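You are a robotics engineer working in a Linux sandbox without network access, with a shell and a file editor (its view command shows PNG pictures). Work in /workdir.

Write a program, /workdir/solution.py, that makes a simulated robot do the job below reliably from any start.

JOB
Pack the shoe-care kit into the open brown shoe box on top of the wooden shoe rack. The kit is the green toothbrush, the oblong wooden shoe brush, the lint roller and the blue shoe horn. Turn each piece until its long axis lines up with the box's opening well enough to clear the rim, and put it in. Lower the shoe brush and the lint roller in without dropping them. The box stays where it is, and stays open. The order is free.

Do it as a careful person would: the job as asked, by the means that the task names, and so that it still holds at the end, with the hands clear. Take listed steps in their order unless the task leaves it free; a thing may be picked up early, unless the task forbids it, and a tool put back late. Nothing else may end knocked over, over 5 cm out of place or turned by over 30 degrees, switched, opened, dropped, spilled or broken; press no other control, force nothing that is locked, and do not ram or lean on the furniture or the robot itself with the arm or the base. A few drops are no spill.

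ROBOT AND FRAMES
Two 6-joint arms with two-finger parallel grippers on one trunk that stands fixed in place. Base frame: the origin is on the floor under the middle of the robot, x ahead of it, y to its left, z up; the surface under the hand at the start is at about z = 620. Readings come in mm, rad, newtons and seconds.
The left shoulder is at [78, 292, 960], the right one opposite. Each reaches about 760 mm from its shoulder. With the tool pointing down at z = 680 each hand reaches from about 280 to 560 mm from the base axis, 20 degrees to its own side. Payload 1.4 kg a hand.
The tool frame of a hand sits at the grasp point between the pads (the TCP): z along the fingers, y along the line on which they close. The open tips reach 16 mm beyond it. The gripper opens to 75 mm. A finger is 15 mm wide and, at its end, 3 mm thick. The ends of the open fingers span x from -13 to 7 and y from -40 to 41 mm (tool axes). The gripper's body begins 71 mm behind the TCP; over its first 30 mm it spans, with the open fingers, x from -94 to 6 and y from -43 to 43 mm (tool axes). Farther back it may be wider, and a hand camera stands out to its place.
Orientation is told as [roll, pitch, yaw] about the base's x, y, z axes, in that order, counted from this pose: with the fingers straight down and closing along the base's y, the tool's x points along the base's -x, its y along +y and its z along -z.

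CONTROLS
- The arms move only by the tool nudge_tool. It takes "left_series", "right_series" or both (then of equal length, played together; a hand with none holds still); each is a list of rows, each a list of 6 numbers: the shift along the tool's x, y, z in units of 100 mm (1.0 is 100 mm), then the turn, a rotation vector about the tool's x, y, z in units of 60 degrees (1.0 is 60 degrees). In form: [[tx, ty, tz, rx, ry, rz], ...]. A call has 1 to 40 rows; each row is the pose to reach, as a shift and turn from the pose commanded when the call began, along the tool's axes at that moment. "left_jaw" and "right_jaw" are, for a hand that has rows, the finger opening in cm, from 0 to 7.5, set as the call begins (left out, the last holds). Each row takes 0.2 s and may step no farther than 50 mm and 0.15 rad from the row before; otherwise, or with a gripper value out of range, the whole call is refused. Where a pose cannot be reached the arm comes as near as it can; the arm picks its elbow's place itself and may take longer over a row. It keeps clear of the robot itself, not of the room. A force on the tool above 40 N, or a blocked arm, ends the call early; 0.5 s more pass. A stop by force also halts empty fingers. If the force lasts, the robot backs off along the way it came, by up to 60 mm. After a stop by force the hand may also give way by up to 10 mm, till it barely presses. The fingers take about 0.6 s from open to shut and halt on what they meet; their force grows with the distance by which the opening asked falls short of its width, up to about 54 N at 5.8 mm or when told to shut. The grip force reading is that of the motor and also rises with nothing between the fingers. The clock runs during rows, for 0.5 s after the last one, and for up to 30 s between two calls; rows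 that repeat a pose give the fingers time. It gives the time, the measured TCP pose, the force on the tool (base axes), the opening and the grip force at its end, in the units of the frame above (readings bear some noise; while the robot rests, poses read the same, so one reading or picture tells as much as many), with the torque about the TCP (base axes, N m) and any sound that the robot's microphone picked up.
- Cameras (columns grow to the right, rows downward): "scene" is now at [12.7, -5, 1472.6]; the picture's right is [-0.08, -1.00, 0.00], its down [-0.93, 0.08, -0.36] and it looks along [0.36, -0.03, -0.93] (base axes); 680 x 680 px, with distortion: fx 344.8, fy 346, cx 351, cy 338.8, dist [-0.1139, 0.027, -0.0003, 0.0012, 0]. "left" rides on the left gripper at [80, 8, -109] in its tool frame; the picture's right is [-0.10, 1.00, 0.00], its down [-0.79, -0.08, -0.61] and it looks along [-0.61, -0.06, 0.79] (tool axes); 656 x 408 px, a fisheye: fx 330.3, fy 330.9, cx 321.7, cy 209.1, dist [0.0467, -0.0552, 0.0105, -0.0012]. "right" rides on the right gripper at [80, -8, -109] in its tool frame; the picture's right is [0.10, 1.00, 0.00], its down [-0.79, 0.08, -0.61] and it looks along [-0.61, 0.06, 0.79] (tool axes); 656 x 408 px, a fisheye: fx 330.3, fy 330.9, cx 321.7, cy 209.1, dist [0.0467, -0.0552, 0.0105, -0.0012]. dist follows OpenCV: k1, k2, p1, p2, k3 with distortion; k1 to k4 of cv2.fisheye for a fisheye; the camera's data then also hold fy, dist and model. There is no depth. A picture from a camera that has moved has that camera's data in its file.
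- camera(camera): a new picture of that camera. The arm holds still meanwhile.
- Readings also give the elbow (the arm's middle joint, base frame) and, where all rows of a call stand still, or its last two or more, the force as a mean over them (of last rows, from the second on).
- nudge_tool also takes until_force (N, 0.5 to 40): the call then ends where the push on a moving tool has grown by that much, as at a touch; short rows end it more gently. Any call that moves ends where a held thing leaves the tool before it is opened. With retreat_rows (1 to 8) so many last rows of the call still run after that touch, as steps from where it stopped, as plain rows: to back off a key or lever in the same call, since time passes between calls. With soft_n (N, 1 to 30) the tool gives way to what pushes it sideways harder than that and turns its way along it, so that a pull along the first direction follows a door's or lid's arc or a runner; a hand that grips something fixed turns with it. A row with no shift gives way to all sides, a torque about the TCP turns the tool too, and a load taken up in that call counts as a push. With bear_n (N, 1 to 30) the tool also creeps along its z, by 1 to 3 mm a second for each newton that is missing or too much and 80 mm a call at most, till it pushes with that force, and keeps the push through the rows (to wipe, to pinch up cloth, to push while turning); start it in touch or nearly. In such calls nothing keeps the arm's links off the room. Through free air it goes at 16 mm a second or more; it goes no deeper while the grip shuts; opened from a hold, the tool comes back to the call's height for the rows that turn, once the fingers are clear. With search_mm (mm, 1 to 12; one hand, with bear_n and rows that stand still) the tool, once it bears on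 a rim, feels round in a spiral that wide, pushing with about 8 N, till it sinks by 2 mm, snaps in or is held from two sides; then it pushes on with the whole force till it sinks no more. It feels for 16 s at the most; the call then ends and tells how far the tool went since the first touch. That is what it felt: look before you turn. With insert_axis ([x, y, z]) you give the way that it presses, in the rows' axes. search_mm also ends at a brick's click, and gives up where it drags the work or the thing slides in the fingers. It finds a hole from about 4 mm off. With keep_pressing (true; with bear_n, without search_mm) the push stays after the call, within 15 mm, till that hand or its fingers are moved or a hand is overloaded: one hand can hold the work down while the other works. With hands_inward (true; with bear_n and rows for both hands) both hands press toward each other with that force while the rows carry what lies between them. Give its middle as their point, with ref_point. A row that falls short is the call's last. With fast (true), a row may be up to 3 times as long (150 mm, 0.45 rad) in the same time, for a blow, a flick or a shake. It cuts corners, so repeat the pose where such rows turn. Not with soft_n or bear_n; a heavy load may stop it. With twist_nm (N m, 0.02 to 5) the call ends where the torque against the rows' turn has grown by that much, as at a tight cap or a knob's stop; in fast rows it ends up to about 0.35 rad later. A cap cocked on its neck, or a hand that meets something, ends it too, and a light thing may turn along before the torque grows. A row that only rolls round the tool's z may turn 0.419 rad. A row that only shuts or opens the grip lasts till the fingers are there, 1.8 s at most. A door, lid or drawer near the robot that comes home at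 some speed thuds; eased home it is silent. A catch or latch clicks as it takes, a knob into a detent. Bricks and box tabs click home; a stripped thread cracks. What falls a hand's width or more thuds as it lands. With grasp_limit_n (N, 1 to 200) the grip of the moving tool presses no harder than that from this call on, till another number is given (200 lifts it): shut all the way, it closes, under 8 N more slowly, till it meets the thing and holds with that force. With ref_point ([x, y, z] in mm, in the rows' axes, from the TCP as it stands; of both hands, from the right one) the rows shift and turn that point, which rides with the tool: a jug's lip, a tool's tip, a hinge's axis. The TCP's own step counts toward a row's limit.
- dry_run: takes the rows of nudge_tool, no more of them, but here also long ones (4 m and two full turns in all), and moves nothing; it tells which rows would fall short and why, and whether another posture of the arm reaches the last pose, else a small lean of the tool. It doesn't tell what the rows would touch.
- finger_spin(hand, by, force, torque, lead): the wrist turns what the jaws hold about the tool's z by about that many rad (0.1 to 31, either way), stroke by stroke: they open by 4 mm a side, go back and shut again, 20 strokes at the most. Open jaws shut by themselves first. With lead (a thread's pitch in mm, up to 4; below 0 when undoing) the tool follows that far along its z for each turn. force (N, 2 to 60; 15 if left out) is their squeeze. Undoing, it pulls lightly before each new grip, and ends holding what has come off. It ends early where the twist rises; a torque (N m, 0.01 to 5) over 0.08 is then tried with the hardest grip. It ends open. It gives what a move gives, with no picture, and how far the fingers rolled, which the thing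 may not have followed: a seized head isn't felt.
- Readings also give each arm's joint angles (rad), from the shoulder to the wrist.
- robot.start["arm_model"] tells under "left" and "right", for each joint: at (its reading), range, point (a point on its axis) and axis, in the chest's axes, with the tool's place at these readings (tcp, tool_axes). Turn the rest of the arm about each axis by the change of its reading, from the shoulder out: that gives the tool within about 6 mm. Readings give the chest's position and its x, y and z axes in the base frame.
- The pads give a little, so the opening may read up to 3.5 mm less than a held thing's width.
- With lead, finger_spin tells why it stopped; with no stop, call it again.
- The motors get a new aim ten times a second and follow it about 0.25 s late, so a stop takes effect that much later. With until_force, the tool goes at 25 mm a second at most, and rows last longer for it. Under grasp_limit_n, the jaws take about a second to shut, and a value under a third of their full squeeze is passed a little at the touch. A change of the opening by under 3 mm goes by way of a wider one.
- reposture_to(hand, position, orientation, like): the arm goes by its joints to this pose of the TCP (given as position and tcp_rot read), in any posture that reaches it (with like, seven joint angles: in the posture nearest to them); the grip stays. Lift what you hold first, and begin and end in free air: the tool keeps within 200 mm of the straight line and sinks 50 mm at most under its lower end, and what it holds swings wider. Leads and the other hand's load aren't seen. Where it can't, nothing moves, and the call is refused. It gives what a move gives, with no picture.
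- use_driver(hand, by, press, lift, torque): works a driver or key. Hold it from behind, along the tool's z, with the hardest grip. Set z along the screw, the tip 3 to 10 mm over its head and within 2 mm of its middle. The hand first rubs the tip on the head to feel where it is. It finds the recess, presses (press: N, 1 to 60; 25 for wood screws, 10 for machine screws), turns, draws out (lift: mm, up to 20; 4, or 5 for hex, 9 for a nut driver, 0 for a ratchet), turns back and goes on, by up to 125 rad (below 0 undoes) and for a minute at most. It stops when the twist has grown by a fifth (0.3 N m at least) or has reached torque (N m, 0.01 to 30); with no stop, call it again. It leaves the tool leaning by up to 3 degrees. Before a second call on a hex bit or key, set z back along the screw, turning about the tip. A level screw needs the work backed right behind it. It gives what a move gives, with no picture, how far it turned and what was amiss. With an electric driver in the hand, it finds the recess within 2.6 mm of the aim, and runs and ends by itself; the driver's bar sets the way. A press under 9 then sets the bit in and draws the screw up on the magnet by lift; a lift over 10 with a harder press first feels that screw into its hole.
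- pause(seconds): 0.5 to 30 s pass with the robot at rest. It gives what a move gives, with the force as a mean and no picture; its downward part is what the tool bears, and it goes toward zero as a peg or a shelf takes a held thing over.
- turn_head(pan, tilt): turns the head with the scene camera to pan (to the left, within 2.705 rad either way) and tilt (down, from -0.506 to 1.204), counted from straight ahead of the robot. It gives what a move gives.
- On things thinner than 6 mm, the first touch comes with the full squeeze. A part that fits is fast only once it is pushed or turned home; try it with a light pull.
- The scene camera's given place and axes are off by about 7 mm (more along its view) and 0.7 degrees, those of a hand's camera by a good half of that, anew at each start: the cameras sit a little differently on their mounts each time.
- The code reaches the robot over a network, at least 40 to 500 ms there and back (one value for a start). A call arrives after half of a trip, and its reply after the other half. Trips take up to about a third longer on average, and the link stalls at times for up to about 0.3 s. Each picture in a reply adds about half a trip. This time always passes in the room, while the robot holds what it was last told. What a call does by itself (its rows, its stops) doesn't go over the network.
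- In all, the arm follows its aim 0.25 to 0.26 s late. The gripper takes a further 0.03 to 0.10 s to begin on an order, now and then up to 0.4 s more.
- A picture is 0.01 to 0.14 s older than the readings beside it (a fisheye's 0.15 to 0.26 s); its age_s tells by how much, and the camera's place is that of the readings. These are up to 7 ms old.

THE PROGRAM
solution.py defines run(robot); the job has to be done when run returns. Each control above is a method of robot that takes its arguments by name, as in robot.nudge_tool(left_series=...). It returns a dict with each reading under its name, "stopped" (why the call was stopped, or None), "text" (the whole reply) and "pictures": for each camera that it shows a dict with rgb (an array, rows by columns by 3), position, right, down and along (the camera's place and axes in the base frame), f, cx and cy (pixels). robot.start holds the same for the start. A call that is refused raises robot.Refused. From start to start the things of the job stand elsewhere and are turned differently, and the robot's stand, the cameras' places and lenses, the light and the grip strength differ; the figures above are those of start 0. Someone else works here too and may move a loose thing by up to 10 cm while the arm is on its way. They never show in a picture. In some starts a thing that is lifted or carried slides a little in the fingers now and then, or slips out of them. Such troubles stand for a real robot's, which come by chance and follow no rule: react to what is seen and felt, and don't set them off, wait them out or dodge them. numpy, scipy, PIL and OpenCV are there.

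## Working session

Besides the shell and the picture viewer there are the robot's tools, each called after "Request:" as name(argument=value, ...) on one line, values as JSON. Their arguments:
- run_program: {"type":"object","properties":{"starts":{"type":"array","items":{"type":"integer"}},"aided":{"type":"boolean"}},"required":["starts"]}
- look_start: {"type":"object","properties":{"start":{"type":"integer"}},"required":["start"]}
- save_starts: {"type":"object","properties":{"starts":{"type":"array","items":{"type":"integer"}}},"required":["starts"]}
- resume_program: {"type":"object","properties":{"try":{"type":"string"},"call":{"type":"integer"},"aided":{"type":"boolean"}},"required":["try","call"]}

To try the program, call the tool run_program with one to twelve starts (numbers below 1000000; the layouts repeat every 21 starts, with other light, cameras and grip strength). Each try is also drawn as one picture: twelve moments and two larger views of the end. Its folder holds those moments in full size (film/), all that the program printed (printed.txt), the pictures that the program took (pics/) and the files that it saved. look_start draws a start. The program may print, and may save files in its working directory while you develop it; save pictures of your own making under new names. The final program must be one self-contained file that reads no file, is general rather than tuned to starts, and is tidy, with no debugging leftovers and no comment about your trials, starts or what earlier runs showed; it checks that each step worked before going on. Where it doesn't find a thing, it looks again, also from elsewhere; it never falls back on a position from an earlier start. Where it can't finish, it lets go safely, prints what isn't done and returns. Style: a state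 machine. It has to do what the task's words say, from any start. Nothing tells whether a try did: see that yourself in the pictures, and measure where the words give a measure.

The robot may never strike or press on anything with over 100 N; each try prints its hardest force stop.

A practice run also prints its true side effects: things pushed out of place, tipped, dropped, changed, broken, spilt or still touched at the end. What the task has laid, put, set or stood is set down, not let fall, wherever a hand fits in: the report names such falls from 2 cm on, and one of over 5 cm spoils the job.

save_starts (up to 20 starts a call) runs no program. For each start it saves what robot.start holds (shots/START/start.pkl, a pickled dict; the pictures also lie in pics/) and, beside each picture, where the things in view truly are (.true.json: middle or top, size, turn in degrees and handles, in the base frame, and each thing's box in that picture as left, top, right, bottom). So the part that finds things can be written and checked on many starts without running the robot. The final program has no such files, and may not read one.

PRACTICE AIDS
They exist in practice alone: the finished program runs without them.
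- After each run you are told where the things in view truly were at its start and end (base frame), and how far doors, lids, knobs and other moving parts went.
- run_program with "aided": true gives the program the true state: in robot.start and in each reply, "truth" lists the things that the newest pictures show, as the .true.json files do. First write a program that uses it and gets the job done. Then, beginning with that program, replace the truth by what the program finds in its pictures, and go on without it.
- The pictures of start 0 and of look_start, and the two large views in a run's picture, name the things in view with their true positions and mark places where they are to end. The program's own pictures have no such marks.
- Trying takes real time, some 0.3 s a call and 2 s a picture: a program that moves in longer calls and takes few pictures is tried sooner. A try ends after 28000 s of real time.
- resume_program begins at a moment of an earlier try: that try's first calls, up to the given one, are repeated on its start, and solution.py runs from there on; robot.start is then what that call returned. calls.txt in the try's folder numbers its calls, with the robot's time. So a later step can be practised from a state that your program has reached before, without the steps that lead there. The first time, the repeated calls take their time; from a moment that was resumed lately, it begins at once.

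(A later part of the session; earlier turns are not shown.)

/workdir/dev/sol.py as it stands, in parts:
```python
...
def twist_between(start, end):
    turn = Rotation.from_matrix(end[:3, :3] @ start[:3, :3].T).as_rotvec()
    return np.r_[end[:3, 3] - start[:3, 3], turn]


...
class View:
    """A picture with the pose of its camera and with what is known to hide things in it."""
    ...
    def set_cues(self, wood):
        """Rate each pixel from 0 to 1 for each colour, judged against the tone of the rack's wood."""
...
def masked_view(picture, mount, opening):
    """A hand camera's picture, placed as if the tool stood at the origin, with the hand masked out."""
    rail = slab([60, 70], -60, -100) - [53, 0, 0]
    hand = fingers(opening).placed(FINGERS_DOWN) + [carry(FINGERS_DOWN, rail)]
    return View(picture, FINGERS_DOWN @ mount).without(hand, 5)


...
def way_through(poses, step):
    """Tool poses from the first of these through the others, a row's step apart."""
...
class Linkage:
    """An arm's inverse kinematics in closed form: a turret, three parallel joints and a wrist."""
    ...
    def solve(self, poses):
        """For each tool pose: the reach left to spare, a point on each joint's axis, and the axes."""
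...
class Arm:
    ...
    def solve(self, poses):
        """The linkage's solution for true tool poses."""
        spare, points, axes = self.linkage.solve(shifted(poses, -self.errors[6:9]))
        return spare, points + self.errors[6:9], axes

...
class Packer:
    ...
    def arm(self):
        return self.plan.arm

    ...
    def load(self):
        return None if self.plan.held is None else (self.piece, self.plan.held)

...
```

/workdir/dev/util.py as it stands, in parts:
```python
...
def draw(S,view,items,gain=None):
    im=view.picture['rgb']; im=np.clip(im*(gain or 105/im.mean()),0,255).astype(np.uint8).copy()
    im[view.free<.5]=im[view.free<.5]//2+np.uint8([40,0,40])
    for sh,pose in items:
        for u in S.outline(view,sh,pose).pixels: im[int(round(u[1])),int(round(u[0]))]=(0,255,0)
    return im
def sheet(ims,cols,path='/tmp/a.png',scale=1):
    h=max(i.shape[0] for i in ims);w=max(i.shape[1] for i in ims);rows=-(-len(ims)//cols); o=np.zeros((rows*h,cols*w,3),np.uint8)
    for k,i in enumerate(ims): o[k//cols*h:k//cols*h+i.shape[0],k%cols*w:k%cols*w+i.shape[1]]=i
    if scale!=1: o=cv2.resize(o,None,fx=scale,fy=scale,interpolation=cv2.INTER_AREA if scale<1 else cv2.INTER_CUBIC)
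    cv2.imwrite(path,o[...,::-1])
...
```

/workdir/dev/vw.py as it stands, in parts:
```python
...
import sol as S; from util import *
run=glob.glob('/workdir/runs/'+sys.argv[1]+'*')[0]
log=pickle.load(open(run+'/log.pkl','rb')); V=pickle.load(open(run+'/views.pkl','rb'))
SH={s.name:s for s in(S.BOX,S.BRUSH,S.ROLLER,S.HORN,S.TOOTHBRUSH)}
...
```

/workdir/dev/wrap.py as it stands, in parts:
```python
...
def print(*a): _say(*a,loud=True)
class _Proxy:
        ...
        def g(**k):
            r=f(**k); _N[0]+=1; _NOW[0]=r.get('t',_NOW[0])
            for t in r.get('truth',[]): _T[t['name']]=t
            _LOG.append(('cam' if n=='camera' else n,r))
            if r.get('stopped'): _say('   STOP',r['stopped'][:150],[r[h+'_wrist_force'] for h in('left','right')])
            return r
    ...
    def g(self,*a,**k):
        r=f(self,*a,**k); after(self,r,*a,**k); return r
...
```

```bash
cd /workdir/dev; cat > t22.py <<'E'
import sys; sys.path.insert(0,'.')
import sol as S; from util import *
np.set_printoptions(precision=1,suppress=True,linewidth=200)
def angles(L,pose):
    poses=pose
    offset, upper, fore, link = L.lengths
    sp,pts,ax=L.solve(pose)
    return pts,ax
def jl(L,c,r):
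    _,p,a=L.solve(r); J=np.hstack([np.cross(a,r[:3,3]-p),a]).T
    return np.linalg.solve(J,S.twist_between(r,c))
if __name__=='__main__':
  run=glob.glob('../runs/'+sys.argv[1])[0]
  log=pickle.load(open(run+'/log.pkl','rb')); M=pickle.load(open(run+'/moves.pkl','rb')); st=log[0][1]
  for m in M:
    if m['arm'][0]!=sys.argv[2]: continue
    L=S.Linkage(st['arm_model'][m['arm']],np.array(st['chest position']))
    r=log[m['n']][1]
    print(m['n'],'ok  ' if m['ok'] else 'STOP',m['r1'][:3,3].round(),'dq',np.degrees(jl(L,m['r1'],m['r0'])).round(),'lag',np.degrees(jl(L,m['c1'],m['r1'])),(m['c1']-m['r1'])[:3,3].round(),'F',r[m['arm']+'_wrist_force'],m['w'])
E
python t22.py 011_start13 r | cut -c1-200 | sed 's/ \+/ /g'; sed -n '44p;47p;87p' ../runs/011_start13/calls.txt | cut -c1-700
```

```text
2 ok [ 279. -410. 961.] dq [ 37. -45. 54. -8. -1. 37.] lag [ 0.1 0.4 -0.2 -0. 0.3 0.1] [ 1. -0. -1.] F [-3.5, 1.9, -1.2] 75.0
10 ok [ 301. -162. 951.] dq [-47. -15. 18. -2. 1. -47.] lag [-0.3 0.6 -0.3 -0.3 -0.3 -0.3] [ 2. 2. -2.] F [-2.8, -2.6, -1.7] 75.0
13 ok [ 345. -204. 793.] dq [ 14. -2. 37. -42. -8. -49.] lag [ 0.2 0.6 0.1 -0.1 -0.2 -0.3] [-1. -2. -3.] F [-0.4, 1.6, 0.3] 75.0
16 ok [ 341. -214. 788.] dq [ 3. -0. 2. -2. 2. 2.] lag [ 0.3 -0.3 0.4 -0.4 0.5 0.1] [-1. -0. 0.] F [1.9, 1.6, -0.5] 69.0
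17 ok [ 339. -213. 682.] dq [ 0. 17. 9. -27. 1. 0.] lag [ 0.4 0.2 -0.5 0.2 0.4 0.4] [ 2. -0. -0.] F [-2.3, -0.2, 2.7] 69.0
20 ok [ 339. -212. 694.] dq [-0. -3. 0. 3. 0. 0.] lag [ 0.1 -0.7 -0. 0.4 0.3 0. ] [2. 1. 4.] F [1.3, 1.2, -2.5] 69.0
21 ok [ 337. -212. 800.] dq [ -0. -24. 2. 22. 0. -0.] lag [ 0.2 -0.5 -0.4 0.1 0.3 0. ] [4. 1. 4.] F [0.4, -0.7, -2.4] 69.0
26 ok [ 393. -201. 790.] dq [ 3. -2. 6. 9. -6. -175.] lag [ 0.1 -0.8 0.3 -0.2 0.2 0.5] [1. 1. 3.] F [2.2, 1.1, -0.8] 75.0
29 ok [ 391. -202. 790.] dq [-0. -1. 2. -2. -0. 0.] lag [-0.2 -0.7 0.3 -0.1 -0. -0.1] [0. 1. 3.] F [4.1, 1.0, -0.6] 65.1
30 ok [ 391. -200. 686.] dq [ -0. 14. 7. -23. 0. -0.] lag [-0.1 0.7 -0.4 -0.1 -0.3 -0.4] [ 0. -0. -3.] F [-1.7, -1.2, 1.8] 65.1
32 ok [ 388. -197. 674.] dq [-1. 3. -1. -1. -0. -1.] lag [-0.1 0.5 -0.1 -0.3 -0.2 -0.1] [-0. -0. -2.] F [-1.7, -1.7, 2.3] 65.1
33 ok [ 386. -197. 644.] dq [-0. 6. -0. -5. 0. -0.] lag [-0.3 0.6 -0.5 -0.1 -0.2 0.1] [ 1. 1. -2.] F [-1.4, -1.3, 2.3] 65.1
35 ok [ 385. -195. 637.] dq [-0. 2. -1. -1. -0. -0.] lag [-0.2 1.7 -0.8 -0.9 0.2 0.2] [ 1. 2. -8.] F [-4.0, -3.2, 7.7] 64.8
36 ok [ 385. -195. 637.] dq [-0. 0. -0. 0. -0. -0.] lag [-0.1 2.3 -0.9 -1.7 0.3 0.3] [ 1. 2. -11.] F [-4.6, -1.7, 10.8] 64.8
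38 ok [ 391. -194. 784.] dq [ 0. -30. 11. 21. -0. 0.] lag [-0.3 -0.7 -0.6 0.3 -0.1 -0. ] [4. 4. 6.] F [-0.7, -0.5, -2.2] 40.8
41 ok [411. 100. 805.] dq [ -36. 35. -70. 37. 18. -158.] lag [-0.3 1. -1.2 0.2 0.1 -0.3] [-1. 4. -3.] F [-5.3, -4.9, -0.2] 40.8
43 ok [410. 102. 796.] dq [-0. 0. 2. -3. 1. -1.] lag [-0.4 0.1 0. -0.5 0.2 -0.3] [-2. 4. -1.] F [2.8, 1.4, 0.8] 40.8
44 STOP [408. 102. 700.] dq [ -0. 7. 9. -16. -0. -0.] lag [-0.3 0.2 -0.2 -0.6 0.4 -0.2] [-1. 4. -0.] F [1.4, 0.8, -1.2] 40.8
45 ok [408. 102. 700.] dq [-0. 0. -0. -0. 0. -0.] lag [-0.3 0.6 -0.2 -0.8 0.3 -0.2] [-1. 4. -3.] F [0.7, 0.8, 0.0] 40.8
47 STOP [409. 103. 697.] dq [-0. 0. -0. -1. -0. -0.] lag [-0.2 0.3 -0.2 -0.1 0.7 0.1] [-2. 3. -1.] F [-2.4, -2.6, 0.4] 40.8
48 ok [408. 100. 784.] dq [ 0. -12. 2. 11. -0. 0.] lag [-0.3 -1.1 -0. -0.4 0.6 -0.2] [ 0. 7. 11.] F [0.3, -0.9, -1.5] 40.8
50 ok [414. 105. 813.] dq [ 0. -3. 0. 1. -0. -0.] lag [-0.3 0.6 -0.2 -0.1 0.5 -0. ] [-3. 3. -4.] F [4.2, 2.6, 0.6] 40.8
52 ok [410. 101. 801.] dq [ 0. 1. -0. 1. -0. 0.] lag [-0.2 1. -0.3 -0.3 0.7 0.1] [-3. 3. -6.] F [-1.2, -1.2, 1.1] 40.8
53 ok [409. 100. 696.] dq [ -0. 8. 9. -17. 0. -0.] lag [-0.2 1.2 -1.1 -0. 0.7 0.2] [-2. 3. -5.] F [-3.6, -3.9, 1.6] 40.8
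55 ok [412. 101. 689.] dq [ 0. 1. -1. -0. -0. -0.] lag [-0.1 0.9 -0.4 -0.4 0.9 0.4] [-3. 2. -5.] F [-2.4, -1.3, 1.0] 40.8
56 ok [412. 103. 652.] dq [ 0. 6. -2. -4. 0. 0.] lag [-0.1 1.7 -0.3 -1.1 0.9 0.5] [ -5. -0. -13.] F [-4.8, -3.9, 3.5] 40.8
57 STOP [413. 104. 653.] dq [-0. 0. -0. -0. 0. -0.] lag [-0. 1.8 -0.2 -1.1 0.8 0.5] [ -5. -2. -14.] F [0.2, 1.3, 0.6] 40.8
58 ok [413. 105. 655.] dq [-0. -0. -0. 1. 0. 0.] lag [-0.1 1.1 -0.2 -1. 0.8 0.3] [-3. 2. -7.] F [0.5, 0.9, -1.9] 40.8
60 ok [413. 104. 671.] dq [ 0. -3. 3. 0. -0. -0.] lag [ 0. 0.6 0.2 -0.7 1. 0.6] [-4. 0. -6.] F [3.8, 4.7, -3.7] 54.9
61 ok [409. 102. 803.] dq [ -0. -21. 9. 12. 0. 0.] lag [ 0.1 0.4 0.3 -1. 0.8 0.5] [-0. 2. -3.] F [6.1, 4.8, -2.3] 54.9
65 ok [ 469. -162. 800.] dq [ 20. -28. 49. -15. -3. 70.] lag [ 0.2 0.9 0.7 -1.5 0.6 0.9] [-0. -1. -9.] F [5.1, 2.0, -1.1] 74.7
68 ok [ 464. -170. 794.] dq [ 0. -0. 2. -1. -2. 0.] lag [ 0.4 1.5 0.3 -1.5 0.4 1. ] [ 1. -2. -11.] F [7.2, 3.4, -1.8] 36.9
69 ok [ 466. -172. 688.] dq [ 0. 12. 7. -19. -0. 0.] lag [ 0.4 3.2 -1.1 -1.5 0.6 1. ] [ 0. -2. -18.] F [-3.6, -0.9, 2.8] 36.9
71 ok [ 467. -172. 682.] dq [-0. 1. -1. 0. -0. 0.] lag [ 0.3 3. -0.9 -1.3 0.6 0.9] [ -2. -2. -18.] F [-4.4, -1.0, 2.4] 36.9
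72 ok [ 468. -171. 682.] dq [-0. -0. 0. -0. 0. -0.] lag [ 0.2 2.9 -0.6 -1.1 0.6 0.8] [ -4. -2. -18.] F [-1.0, -1.0, 1.6] 36.9
73 ok [ 463. -172. 680.] dq [-0. -0. 1. -0. 0. 0.] lag [ 0.2 2.8 -1.2 -0.5 0.6 0.6] [ -2. -1. -16.] F [1.5, 0.1, 0.8] 36.9
74 ok [ 469. -169. 653.] dq [-0. 6. -3. -2. -0. -0.] lag [ 0.1 3.5 -2.1 -0.7 0.5 0.6] [ 0. 0. -18.] F [-4.2, -1.5, 2.9] 36.9
75 ok [ 475. -167. 654.] dq [-0. 0. -1. 0. -0. -0.] lag [ 0.1 3.4 -1.4 -0.9 0.6 0.7] [ -3. -1. -19.] F [-2.8, -2.0, 2.1] 36.9
76 ok [ 475. -167. 654.] dq [-0. -0. 0. -0. 0. -0.] lag [ 0.1 3.1 -0.8 -0.9 0.5 0.8] [ -6. -2. -19.] F [0.6, -0.5, 0.8] 36.9
78 ok [ 469. -167. 640.] dq [-0. 2. -1. -1. -0. -0.] lag [-0.1 3.2 -1.5 -1.1 0.7 0.8] [ -2. 1. -18.] F [-2.8, -1.5, 2.4] 36.6
79 ok [ 469. -167. 640.] dq [-0. 0. -0. -0. -0. -0.] lag [-0. 3.9 -1.8 -1.5 0.7 0.9] [ -2. 1. -22.] F [-4.6, -2.3, 4.8] 36.6
81 ok [ 443. -168. 790.] dq [ -1. -29. 17. 13. -0. -1.] lag [ 0.1 1.4 -0. -1.1 0.6 0.6] [ 0. 0. -9.] F [3.3, -0.7, -1.3] 13.8
83 ok [430. 90. 801.] dq [-30. 10. -21. 5. -0. -53.] lag [-0.2 1.5 1.2 -2. 0.8 0.3] [ -4. 1. -18.] F [-4.5, -5.9, -0.1] 13.8
85 ok [429. 95. 799.] dq [-0. 0. 0. -1. -0. -1.] lag [-0.1 1.2 1.9 -2.3 1. 0.1] [ -6. -0. -18.] F [0.1, -1.4, 1.1] 13.8
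86 ok [428. 94. 796.] dq [ 0. 0. 1. -0. 0. -0.] lag [-0.1 0.8 1.9 -2.2 1. 0. ] [ -6. 0. -15.] F [1.7, 0.9, 0.2] 13.8
87 STOP [427. 92. 700.] dq [ -0. 8. 8. -15. -0. -0.] lag [-0.1 -0.3 0.9 -0.8 1.2 0.2] [-4. 2. -0.] F [1.8, 2.4, -1.5] 13.8
88 STOP [427. 92. 693.] dq [ 0. 1. -0. -1. 0. 0.] lag [-0.1 -0.4 0.9 -0.7 1.2 0.1] [-4. 3. 0.] F [0.8, 1.4, -1.6] 13.8
89 STOP [427. 94. 691.] dq [-0. 0. 0. -1. 0. 0.] lag [-0.1 -0.3 0.8 -0.2 1.1 0.1] [-5. 1. -0.] F [-1.8, -1.7, -0.6] 13.8
90 ok [422. 89. 768.] dq [ -0. -12. 4. 9. 0. 0.] lag [-0.1 -1.1 -0.8 1.1 1. -0.1] [-1. 5. 13.] F [0.9, -0.3, -2.2] 13.8
91 ok [428. 95. 794.] dq [-0. -1. -3. 4. -0. -0.] lag [-0.1 -1.4 0.2 0.1 1. -0.1] [-1. 4. 12.] F [0.6, -0.3, -2.1] 13.8
93 ok [431. 97. 799.] dq [ 0. -1. 1. -2. 0. 0.] lag [ 0.2 -1. 0.7 -0.1 1.8 0.4] [-3. 2. 6.] F [4.7, 4.9, -1.0] 13.8
95 ok [429. 95. 795.] dq [ 0. 0. 1. -1. 1. 0.] lag [ 0.4 -0.5 0. 0.4 1.7 0.5] [-1. 1. 5.] F [-0.2, 0.3, -1.3] 13.8
96 STOP [433. 94. 711.] dq [ 0. 7. 6. -14. 0. 0.] lag [ 0.1 -0. 0.1 0.3 1.5 0.4] [-4. 1. 0.] F [0.2, 0.0, -0.9] 13.8
97 STOP [434. 96. 710.] dq [ 0. 0. -0. -1. 0. -0.] lag [ 0.1 -0.1 0.1 0.7 1.5 0.4] [-5. -0. 0.] F [0.6, 0.9, -1.2] 13.8
98 ok [432. 93. 787.] dq [ 0. -10. 2. 9. 0. 0.] lag [ 0.2 -0.9 -0.9 1. 1.3 0.3] [ 1. 3. 12.] F [0.4, 0.9, -1.2] 13.8
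100 ok [431. 94. 794.] dq [-0. -0. -1. 2. -1. -1.] lag [ 0.1 -0.7 -1.3 1.3 1.2 0.1] [ 1. 4. 12.] F [0.0, 0.2, -2.7] 13.8
102 ok [433. 96. 798.] dq [-0. 0. -1. 1. -0. 0.] lag [ 0. -0.4 -0.7 0.9 1.3 0.3] [-1. 3. 7.] F [-4.8, -4.1, -1.2] 13.8
103 ok [433. 97. 798.] dq [-0. -0. 0. -1. 0. 0.] lag [ 0. -0.1 -0.6 1.2 1.4 0.4] [-4. 1. 3.] F [4.6, 2.6, 0.3] 13.8
104 STOP [430. 94. 707.] dq [ -0. 8. 7. -13. 0. 0.] lag [-0. 0. 0.1 -0.2 1.4 0.2] [-3. 3. 0.] F [-1.0, -0.3, -1.1] 13.8
105 ok [432. 96. 707.] dq [-0. 0. -0. -1. -0. 0.] lag [ 0.1 1.3 -0.1 -0.5 1.4 0.2] [ -5. 0. -11.] F [-3.6, -2.6, 1.9] 13.8
106 ok [430. 94. 691.] dq [ 0. 2. -0. -1. 0. -0.] lag [ 0. 1. -0. -0.7 1.3 0.1] [-4. 1. -8.] F [-4.0, -4.4, 2.7] 13.8
108 ok [435. 99. 687.] dq [ 0. 1. -0. -2. -0. 0.] lag [-0. 0.8 1. -0.7 1.2 0.3] [ -8. -3. -11.] F [-1.0, -1.5, 1.3] 13.8
109 ok [430. 94. 681.] dq [-0. 0. 1. -0. -0. 0.] lag [ 0.1 0.5 0.7 -0.3 1.2 0.4] [-6. -2. -7.] F [0.9, 1.6, -0.7] 13.8
110 STOP [428. 93. 672.] dq [-0. 1. 0. -1. -0. -0.] lag [ 0.1 -0.2 0.5 0.2 1.2 0.5] [-4. -1. -1.] F [3.8, 3.8, -2.8] 13.8
111 STOP [427. 90. 668.] dq [ 0. 0. -0. 0. 0. 0.] lag [-0. -0. 0.3 -0.2 1.2 0.5] [-3. 2. -0.] F [-0.5, 0.0, -0.3] 13.8
112 STOP [427. 92. 668.] dq [-0. 0. -0. 0. -0. 0.] lag [ 0.1 -0. 0.5 -0.3 1.3 0.5] [-3. 0. -1.] F [-2.3, -1.9, 0.0] 13.8
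113 ok [419. 84. 774.] dq [ 0. -17. 8. 11. 0. 0.] lag [-0. -1.1 -0.5 0.5 0.9 0.3] [ 1. 5. 13.] F [0.1, 0.6, -1.5] 13.8
114 ok [427. 93. 795.] dq [-0. -1. -2. 2. -0. -0.] lag [ 0.1 -1.1 -0.1 0. 0.9 0.5] [ 1. 4. 11.] F [1.0, 0.3, -2.2] 13.8
116 ok [432. 97. 801.] dq [ 0. -0. -1. -0. -0. 0.] lag [ 0.2 -0.6 0.4 -0.5 1.2 0.8] [-0. 2. 4.] F [5.6, 5.0, -0.9] 13.8
118 ok [431. 97. 799.] dq [-0. 0. 0. -0. 0. -0.] lag [ 0.3 -0. 0.6 -0.6 1.4 1. ] [-1. -1. -2.] F [-2.5, -4.5, -0.3] 13.8
119 ok [432. 98. 799.] dq [ 0. 0. 0. -0. 0. 0.] lag [ 0.4 0.5 0.6 -0.4 1.3 0.9] [-2. -3. -7.] F [-1.7, -1.2, 1.1] 13.8
120 ok [431. 95. 793.] dq [ 0. 1. 0. 0. -0. -0.] lag [ 0.4 0.5 0.5 -0.2 1.2 0.9] [-2. -3. -7.] F [-2.6, -2.7, 0.8] 13.8
121 STOP [428. 91. 699.] dq [ 0. 8. 7. -14. 0. 0.] lag [ 0.4 0.2 -0.2 -0.4 1.1 0.7] [ 2. 1. -0.] F [1.1, 2.2, -1.2] 13.8
122 ok [429. 94. 697.] dq [-0. 0. -0. -1. -0. -0.] lag [ 0.5 1.6 -0.5 -0.9 1.3 0.8] [ 0. -1. -11.] F [-2.9, -3.1, 2.5] 13.8
124 ok [433. 96. 685.] dq [ 0. 2. 0. -3. 0. -0.] lag [ 0.4 1.5 -0.4 -0.7 0.9 0.5] [ -1. -2. -11.] F [-1.1, -0.7, 0.9] 13.8
125 STOP [432. 99. 657.] dq [-0. 4. -2. -3. 0. 0.] lag [ 0.6 -0.3 0.6 0.2 0.8 0.3] [ 0. -5. -0.] F [5.7, 5.5, -3.0] 13.8
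126 STOP [434. 99. 657.] dq [ 0. 0. -0. -0. 0. 0.] lag [ 0.4 -0.2 0.6 0.5 0.7 0.3] [-2. -5. -1.] F [3.7, 3.8, -0.8] 13.8
127 ok [436. 101. 657.] dq [ 0. 0. -1. 0. -0. -0.] lag [ 0.4 1.2 0.1 -0.5 1. 0.5] [ -3. -4. -10.] F [-5.2, -4.1, 3.4] 13.8
129 ok [430. 94. 652.] dq [-0. -1. 3. -1. -0. -0.] lag [ 0.4 -1. 0.4 0.4 1. 0.5] [ 2. -0. 7.] F [5.4, 5.4, -4.0] 27.9
130 ok [428. 93. 800.] dq [ 0. -24. 12. 12. 0. 0.] lag [ 0.4 -0.7 -1.3 1.4 0.9 0.3] [ 3. 1. 12.] F [1.1, -0.3, -2.2] 27.9
134 ok [ 280. -400. 969.] dq [ 27. -112. 167. -34. 5. 7.] lag [ 0.5 2.3 -2.7 0.9 -0.2 1. ] [ 7. -6. 2.] F [0.5, 0.6, -2.1] 74.4
44 91.6 s nudge_tool
47 95.1 s nudge_tool
87 167.2 s nudge_tool
```

```bash
cd /workdir/dev; python - <<'E'
import pickle
log=pickle.load(open('../runs/011_start13/log.pkl','rb'))
print(log[44][1]['text'][:1500]); print([k for k in log[44][1]]); print(log[45][1]['text'][:600])
E
cat > t23.py <<'E'
from t22 import *
rows=[]
for run in sorted(glob.glob('../runs/01[01]_*')):
    log=pickle.load(open(run+'/log.pkl','rb')); M=pickle.load(open(run+'/moves.pkl','rb')); st=log[0][1]
    out=[]
    for arm in('left','right'):
        L=S.Linkage(st['arm_model'][arm],np.array(st['chest position'])); R=[]
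        for m in M:
            if m['arm']!=arm: continue
            if not m['ok']: break
            lag=np.degrees(jl(L,m['c1'],m['r1']))
            w=np.concatenate([m['c0'][None],m['way']]); w=S.way_through(list(w),3.)
            # play operator
            dq=np.array([np.degrees(jl(L,w[i+1],w[i])) for i in range(max(0,len(w)-30),len(w)-1)]).reshape(-1,6)
            s=np.zeros(6); tot=np.zeros(6)
            for d in dq: s=np.clip(s+d,-.5,.5)
            big=np.abs(s)>.49
            _,p,a=L.solve(m['r1']); 
            if m['r1'][2,3]>670: R.append(np.r_[lag,np.sign(s)*big])
        R=np.array(R)
        f=[];g=[];sd=[]
        for j in range(6):
            a,b=R[R[:,6+j]>0,j],R[R[:,6+j]<0,j]
            if len(a) and len(b): f.append((a.mean()-b.mean())/2); g.append((a.mean()+b.mean())/2); sd.append(np.r_[a-a.mean(),b-b.mean()].std())
            else: f.append(np.nan); g.append(np.nan); sd.append(np.nan)
        np.set_printoptions(precision=2,suppress=True,linewidth=200)
        print(run[-7:],arm[0],len(R),'fric',np.array(f),'bias',np.array(g),'sd',np.array(sd))
E
python t23.py | sed 's/ \+/ /g'
```

```text
t: 91.6
left_position: [290.3, 409.5, 958.5]
left_tcp_rot: [0.003, 0.009, -0.017]
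left_wrist_force: [-0.6, -0.1, 0.9]
left_torque: [-0.02, -0.01, 0.02]
left_width: 75.0
left_finger_force: 0.1
left_joint angles: [-0.374, 0.096, 0.0, 1.812, 1.241, 1.578, -0.391]
left_elbow: [102.0, 317.1, 1223.0]
right_position: [407.8, 101.6, 700.4]
right_tcp_rot: [0.316, -0.099, -0.108]
right_wrist_force: [1.4, 0.8, -1.2]
right_torque: [-0.01, -0.01, -0.04]
right_width: 40.8
right_finger_force: 56.4
right_joint angles: [0.754, 1.197, 0.0, 1.127, 0.513, 1.44, 0.867]
right_elbow: [254.0, -118.0, 1056.2]
right joints allow a turn about the tool's z of: [1.047, -2.967]
chest position: [-0.1, 0.0, 960.1]
chest axes: [[1.0, 0.0, 0.0], [0.0, 1.0, 0.0], [0.0, 0.0, 1.0]]
head pan, tilt: [0.0, 1.101]
stopped in row 8 (right hand): the force on the tool changed by as much as was asked; the commanded pose now lies on the row's line, as far along as the tool got
['stopped', 'text', 't', 'left_position', 'left_tcp_rot', 'left_wrist_force', 'left_torque', 'left_width', 'left_finger_force', 'left_joint angles', 'left_elbow', 'right_position', 'right_tcp_rot', 'right_wrist_force', 'right_torque', 'right_width', 'right_finger_force', 'right_joint angles', 'right_elbow', "right joints allow a turn about the tool's z of", 'chest position', 'chest axes', 'head pan, tilt', 'stopped in row 8 (right hand)', 'truth', 'pictures']
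t: 92.8
left_position: [290.3, 409.6, 958.5]
left_tcp_rot: [0.003, 0.009, -0.017]
left_wrist_force: [-0.2, 0.5, -0.1]
left_torque: [0.0, 0.03, 0.0]
left_width: 75.0
left_finger_force: 0.0
left_joint angles: [-0.374, 0.096, 0.0, 1.812, 1.241, 1.578, -0.391]
left_elbow: [102.0, 317.1, 1223.0]
right_position: [407.9, 102.1, 700.3]
right_tcp_rot: [0.318, -0.099, -0.108]
right_wrist_force: [0.7, 0.8, 0.0]
right_torque: [-0.07, -0.01, -0.02]
right_width: 40.8
right_finger_force: 57.3
right_joint angles: [0.754, 1.197, 0.0, 1.127, 0.511, 1.44, 0.867]
right_elbow: [254.0, -118.0, 1056.2]
right joints 
_start0 l 27 fric [0.09 0.65 0.44 0.37 0.42 0.17] bias [-0.31 0.03 -0.78 0.56 -0.22 -0.42] sd [0.21 0.39 0.56 0.48 0.23 0.15]
_start0 r 27 fric [0.21 0.59 0.15 0.32 0.3 0.33] bias [-0.01 -0.2 -0.06 -0.14 0.11 -0.06] sd [0.21 0.32 0.32 0.33 0.15 0.22]
_start1 l 25 fric [0.17 0.63 0.36 0.29 0.61 0.21] bias [ 0.17 -0.27 -0.24 0.2 0.08 -0.01] sd [0.1 0.23 0.37 0.31 0.05 0.21]
_start1 r 23 fric [0.14 0.76 0.26 0.11 0.25 0.21] bias [ 0.05 -0.13 0.08 -0.15 -0.04 -0.01] sd [0.12 0.29 0.4 0.32 0.03 0.16]
_start2 l 26 fric [0.17 0.58 0.36 0.24 0.38 0.35] bias [-0.02 -0.16 -0.09 -0.08 -0.06 -0.15] sd [0.1 0.37 0.23 0.21 0.12 0.15]
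_start2 r 26 fric [0.12 0.58 0.38 0.37 0.34 0.25] bias [-0.02 -0.04 -0.06 -0.06 0.1 -0.03] sd [0.12 0.28 0.3 0.25 0.12 0.13]
_start3 l 23 fric [0.21 0.63 0.48 0.35 0.14 0.27] bias [-0.03 -0.17 -0.21 0.18 0.2 -0. ] sd [0.14 0.25 0.35 0.36 0.14 0.16]
_start3 r 30 fric [0.14 0.61 0.45 0.42 0.23 0.26] bias [-0.05 0.04 -0.01 -0.12 0.12 -0.07] sd [0.14 0.16 0.33 0.27 0.17 0.11]
_start4 l 28 fric [-0.01 0.68 0.38 0.35 0.3 0.3 ] bias [ 0.19 -0.13 -0.88 0.76 -0.26 0.04] sd [0.21 0.51 0.57 0.39 0.19 0.31]
_start4 r 10 fric [0.22 0.56 0.24 0.21 0.26 0.12] bias [ 0.03 -0.08 -0.07 -0.08 0.06 0.04] sd [0.14 0.26 0.32 0.21 0.12 0.17]
_start5 l 25 fric [0.16 0.63 0.51 0.38 0.25 0.31] bias [ 0.34 -0.34 0.03 0.06 -0.39 -0. ] sd [0.14 0.31 0.2 0.26 0.11 0.21]
_start5 r 11 fric [0.09 0.67 0.49 0.47 0.25 0.29] bias [ 0.06 0. -0.16 0.11 0. 0.03] sd [0.04 0.25 0.3 0.2 0.19 0.12]
start10 l 11 fric [0.14 0.5 0.19 0.46 0.28 0.33] bias [ 0.35 -0.61 0.31 -0.12 -0.13 0.11] sd [0.26 0.62 0.34 0.28 0.12 0.24]
start10 r 11 fric [0.1 0.84 nan 0.29 nan 0.4 ] bias [ 0. -0.2 nan -0.06 nan -0.03] sd [0.06 0.23 nan 0.21 nan 0.03]
start11 l 22 fric [0.22 0.69 0.41 0.31 0.43 0.25] bias [ 0.01 -0.16 -0.25 -0.01 0.07 -0.01] sd [0.1 0.27 0.41 0.29 0.2 0.17]
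start11 r 29 fric [0.16 0.72 0.35 0.33 0.41 0.33] bias [ 0.04 -0.03 -0.08 -0.04 -0.08 0.14] sd [0.1 0.27 0.34 0.27 0.12 0.13]
start12 l 32 fric [0.21 0.69 0.42 0.37 0.23 0.26] bias [ 0.22 -1.1 0.64 -0.35 -0.14 0.02] sd [0.2 0.49 0.58 0.44 0.15 0.2 ]
start12 r 11 fric [0.13 0.43 0.14 0.22 0.26 0.42] bias [-0.16 0.01 -0.03 -0.06 0.09 -0.35] sd [0.29 0.2 0.39 0.34 0.1 0.23]
start13 l 13 fric [0.24 0.8 0.39 0.26 0.37 0.33] bias [ 0.04 -0.52 0.73 -0.08 -0.23 -0.04] sd [0.12 0.27 0.18 0.42 0.27 0.05]
start13 r 14 fric [0.22 0.6 0.36 0.19 0.24 0.24] bias [-0.01 -0.02 -0.13 0.03 0.06 -0.01] sd [0.1 0.21 0.29 0.22 0.15 0.12]
start14 l 12 fric [0.06 0.74 0.69 0.38 nan 0.21] bias [ 0.27 -0.43 0.13 -0.1 nan 0.05] sd [0.13 0.26 0.18 0.34 nan 0.25]
start14 r 11 fric [0.21 0.64 0.7 0.38 nan 0.29] bias [-0.01 -0.08 -0.05 0.09 nan 0.09] sd [0.01 0.23 0.39 0.47 nan 0.07]
start15 l 31 fric [0.22 0.51 0.31 0.32 0.4 0.25] bias [ 0.07 -0.02 -0.68 0.39 -0.35 -0.07] sd [0.12 0.36 0.32 0.28 0.28 0.19]
start15 r 11 fric [0.1 0.57 0.58 0.38 0.25 0.24] bias [ 0.02 -0.06 0.12 -0.15 0.14 0.09] sd [0.11 0.12 0.12 0.16 0.01 0.09]
start16 l 25 fric [0.18 0.74 0.54 0.31 0.22 0.31] bias [ 0. -0.14 0.19 -0.11 0.1 -0.15] sd [0.12 0.25 0.3 0.33 0.14 0.25]
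start16 r 9 fric [0.07 0.62 0.41 0.28 0.24 0.09] bias [ 0.07 -0.1 -0.12 0.11 -0.1 0.18] sd [0.05 0.15 0.16 0.16 0.04 0.07]
start17 l 14 fric [0.12 0.98 0.44 0.39 0.18 0.33] bias [-0.05 -0.44 -0.38 -0.04 0.21 -0.22] sd [0.15 0.23 0.3 0.23 0.32 0.2 ]
start17 r 24 fric [0.15 0.75 0.28 0.15 0.33 0.21] bias [ 0.1 -0.06 -0.21 0.03 0.05 0.02] sd [0.14 0.22 0.25 0.3 0.16 0.19]
_start6 l 29 fric [0.2 0.52 0.35 0.26 0.25 0.22] bias [-0.2 0.04 -0.48 0.66 -0.48 -0.24] sd [0.19 0.36 0.37 0.35 0.16 0.18]
_start6 r 11 fric [0.05 0.54 0.54 0.32 0.25 0.14] bias [ 0.05 0.01 -0.28 0.11 -0.18 0.09] sd [0.16 0.15 0.23 0.2 0. 0.22]
_start7 l 24 fric [0.06 0.74 0.37 0.36 0.37 0.35] bias [ 0.35 -0.31 -0.61 0.5 -0.45 0.24] sd [0.25 0.22 0.48 0.41 0.08 0.22]
_start7 r 19 fric [0.18 0.72 0.41 0.13 0.3 0.23] bias [-0.03 -0.15 0.16 -0.18 0.07 -0.06] sd [0.16 0.31 0.46 0.33 0.16 0.21]
_start8 l 30 fric [0.24 0.56 0.57 0.35 0.44 0.37] bias [ 0.26 -0.34 0.01 0.38 -0.32 0.07] sd [0.16 0.33 0.34 0.24 0.28 0.15]
_start8 r 22 fric [0.19 0.62 0.29 0.15 0.33 0.28] bias [ 0.08 -0.01 -0.29 0.16 0.08 0.1 ] sd [0.06 0.22 0.19 0.3 0.13 0.13]
_start9 l 27 fric [0.33 0.76 0.34 0.26 0.47 0.48] bias [ 0.12 -0.36 -0.24 0.15 -0.3 0.13] sd [0.2 0.36 0.6 0.37 0.22 0.22]
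_start9 r 6 fric [0.08 nan 0.37 0.19 nan 0.18] bias [-0.01 nan 0.14 -0.03 nan -0.12] sd [0.24 nan 0.07 0.24 nan 0.06]
```

```bash
cd /workdir/dev; grep -H "search lint roller\|track lint roller False" ../runs/01[01]_*/trace.txt | grep -v "0\.[0-3][0-9]/.*truth.*65[0-9]" | sed 's/..\/runs\///; s/\/trace.txt//' | cut -c1-150; cat > vs.py <<'E'
# usage: vs.py RUN:n RUN:n ...  : overlays from several runs
import sys; sys.path.insert(0,'/workdir/dev')
import sol as S; from util import *
SH={s.name:s for s in(S.BOX,S.BRUSH,S.ROLLER,S.HORN,S.TOOTHBRUSH)}
_c={}
def load(run):
    if run not in _c:
        _c.clear(); r='/workdir/runs/'+run
        _c[run]=pickle.load(open(r+'/log.pkl','rb')),pickle.load(open(r+'/views.pkl','rb'))
    return _c[run]
def view(run,n):
    log,V=load(run); d=[d for d in V if d['n']==n][0]
    (h,p),=log[d['n']][1]['pictures'].items()
    v=S.masked_view(p,d['mount'],d['opening']) if h!='scene' else S.View(p,d['pose'])
    v.pose=d['pose']; v.box=d['box']
    if d['wood'] is not None: v.set_cues(d['wood'])
    return h,v,d
if __name__=='__main__':
    ims=[]
    for a in sys.argv[1:]:
        run,n=a.split(':'); h,v,d=view(run,int(n))
        im=draw(S,v,[(S.RACK,d['rack']),(S.BOX,d['box'])]+[(SH[k.strip('?')],p) for k,p in d['items'].items() if p is not None])
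        if h=='scene': im=cv2.resize(im[170:430,130:550],(656,408),interpolation=cv2.INTER_CUBIC)
        cv2.putText(im,a,(5,25),0,.7,(255,255,0),2); ims.append(im)
    sheet(ims,3)
E
```

```text
010_start0:[4 t6]   search lint roller  [456 244 646  60] 0.82/1.00 truth [461.0, 230.0, 646.0] 60.0 tilt 0
010_start0:[113 t189]   search lint roller inside [443  16 652  -3] 0.46/0.90 truth [454.0, 1.0, 650.0] -2.0 tilt 90
010_start0:[116 t195]   search lint roller inside [449  14 649  -1] 0.63/1.00 truth [454.0, 1.0, 650.0] -2.0 tilt 90
010_start0:[122 t209]   search lint roller inside [442  15 654  -2] 0.72/0.45 truth [454.0, 1.0, 650.0] -2.0 tilt 90
010_start0:[124 t212]   search lint roller inside [445  16 648  -3] 0.48/0.94 truth [454.0, 1.0, 650.0] -2.0 tilt 90
010_start0:[126 t217]   search lint roller inside [443  17 652  -3] 0.75/0.60 truth [454.0, 1.0, 650.0] -2.0 tilt 90
010_start1:[4 t6]   search lint roller  [494 314 646 -99] 0.77/1.00 truth [495.0, 317.0, 646.0] -99.0 tilt 0
010_start2:[4 t7]   search lint roller  [463 302 646 -89] 0.83/0.89 truth [463.0, 305.0, 646.0] -90.0 tilt 0
010_start3:[4 t6]   search lint roller  [562 311 646 -96] 0.82/0.91 truth [555.0, 308.0, 646.0] -97.0 tilt 0
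010_start4:[4 t6]   search lint roller  [ 525  322  646 -129] 0.73/1.00 truth [516.0, 322.0, 646.0] -129.0 tilt 0
010_start5:[4 t7]   search lint roller  [466 305 646 -89] 0.86/1.00 truth [463.0, 305.0, 646.0] -90.0 tilt 0
010_start5:[133 t258]   search lint roller  [468 396 646  11] 0.41/1.00 truth [458.0, -55.0, 652.0] -11.0 tilt 36
011_start10:[4 t4]   search lint roller  [511 266 646 -90] 0.86/0.96 truth [513.0, 255.0, 646.0] -90.0 tilt 0
011_start11:[4 t6]   search lint roller  [513 314 646 -91] 0.85/1.00 truth [513.0, 305.0, 646.0] -90.0 tilt 0
011_start12:[4 t5]   search lint roller  [553 309 646 -48] 0.80/1.00 truth [547.0, 304.0, 646.0] -49.0 tilt 0
011_start12:[81 t148]   track lint roller False [548 307 646 -49] 0.04/0.90 truth [540.0, 248.0, 646.0] -49.0 tilt 18
011_start12:[81 t148]   search lint roller  [544 397 646  44] 0.18/1.00 truth [540.0, 248.0, 646.0] -49.0 tilt 18
011_start12:[88 t159]   search lint roller inside [475   2 653   5] 0.20/1.00 truth [540.0, 248.0, 646.0] -49.0 tilt 18
011_start12:[88 t159]   search lint roller  [547 253 646 -47] 0.78/1.00 truth [540.0, 248.0, 646.0] -49.0 tilt 18
011_start13:[4 t6]   search lint roller  [490 343 646 -98] 0.83/1.00 truth [496.0, 339.0, 646.0] -99.0 tilt 0
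011_start14:[4 t6]   search lint roller  [503 231 645 -80] 0.87/1.00 truth [501.0, 236.0, 646.0] -80.0 tilt 0
011_start14:[99 t204]   search lint roller inside [460 -53 649 -19] 0.46/0.75 truth [439.0, -40.0, 650.0] -21.0 tilt 162
011_start14:[102 t211]   search lint roller inside [441 -45 649 -20] 0.89/1.00 truth [439.0, -40.0, 650.0] -21.0 tilt 162
011_start15:[4 t6]   search lint roller  [459 305 646 -90] 0.84/1.00 truth [463.0, 305.0, 646.0] -90.0 tilt 0
011_start15:[100 t186]   search lint roller inside [424  71 652  -6] 0.48/0.97 truth [434.0, 74.0, 650.0] -5.0 tilt 54
011_start15:[103 t191]   search lint roller inside [430  70 649  -5] 0.68/1.00 truth [434.0, 74.0, 650.0] -5.0 tilt 54
011_start15:[105 t196]   search lint roller  [ 438 -357  646   -5] 0.40/1.00 truth [434.0, 74.0, 650.0] -5.0 tilt 54
011_start15:[109 t206]   search lint roller inside [422  71 654  -5] 0.88/0.50 truth [434.0, 74.0, 650.0] -5.0 tilt 54
011_start16:[4 t7]   search lint roller  [ 529  363  646 -115] 0.76/0.92 truth [524.0, 359.0, 646.0] -115.0 tilt 0
011_start16:[131 t271]   search lint roller  [461 454 646   4] 0.47/1.00 truth [412.0, 79.0, 650.0] 90.0 tilt 0
011_start17:[4 t6]   search lint roller  [478 259 646 -90] 0.86/1.00 truth [463.0, 255.0, 646.0] -90.0 tilt 0
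011_start17:[106 t179]   search lint roller inside [456   6 650 -24] 0.64/0.93 truth [444.0, 7.0, 650.0] -24.0 tilt 23
011_start17:[110 t185]   search lint roller inside [458   7 649 -25] 0.79/1.00 truth [444.0, 7.0, 650.0] -24.0 tilt 23
011_start6:[4 t6]   search lint roller  [458 312 646 -89] 0.85/0.88 truth [463.0, 305.0, 646.0] -90.0 tilt 0
011_start6:[107 t191]   search lint roller inside [489  46 650  96] 0.84/1.00 truth [493.0, 41.0, 650.0] 95.0 tilt 54
011_start6:[150 t265]   search lint roller  [428 408 645   5] 0.43/1.00 truth [493.0, 41.0, 650.0] 95.0 tilt 54
011_start7:[4 t6]   search lint roller  [527 305 646 117] 0.81/1.00 truth [532.0, 311.0, 646.0] 116.0 tilt 0
011_start8:[4 t6]   search lint roller  [551 319 646 -89] 0.84/1.00 truth [546.0, 303.0, 646.0] -90.0 tilt 0
011_start8:[80 t149]   track lint roller False [548 317 646 -89] 0.08/0.65 truth [505.0, 276.0, 646.0] -92.0 tilt 18
011_start8:[80 t149]   search lint roller  [565 385 646  66] 0.25/0.69 truth [505.0, 276.0, 646.0] -92.0 tilt 18
011_start8:[87 t161]   search lint roller inside [446 124 652  -5] 0.12/1.00 truth [505.0, 276.0, 646.0] -92.0 tilt 18
011_start8:[87 t161]   search lint roller  [509 290 646 -91] 0.83/0.91 truth [505.0, 276.0, 646.0] -92.0 tilt 18
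011_start9:[4 t6]   search lint roller  [460 304 646 -89] 0.86/1.00 truth [463.0, 305.0, 646.0] -90.0 tilt 0
011_start9:[100 t171]   search lint roller inside [446  84 646   3] 0.43/1.00 truth [445.0, 89.0, 650.0] 3.0 tilt 36
011_start9:[103 t176]   search lint roller inside [442  83 653   5] 0.64/1.00 truth [445.0, 89.0, 650.0] 3.0 tilt 36
011_start9:[103 t176]   search lint roller  [575 378 646 102] 0.40/1.00 truth [445.0, 89.0, 650.0] 3.0 tilt 36
011_start9:[105 t180]   search lint roller inside [ 394   89  654 -174] 0.45/0.45 truth [445.0, 89.0, 650.0] 3.0 tilt 36
011_start9:[105 t180]   search lint roller  [ 428 -358  646   -4] 0.41/1.00 truth [445.0, 89.0, 650.0] 3.0 tilt 36
011_start9:[109 t190]   search lint roller inside [443  82 648   4] 0.83/0.49 truth [445.0, 89.0, 650.0] 3.0 tilt 36
```

```bash
cd /workdir/dev; python vs.py 010_start0:113 011_start14:99 011_start15:100 011_start17:106 011_start9:100 011_start12:81 011_start8:80 011_start9:103 011_start12:34
```

```text
(no output)
```

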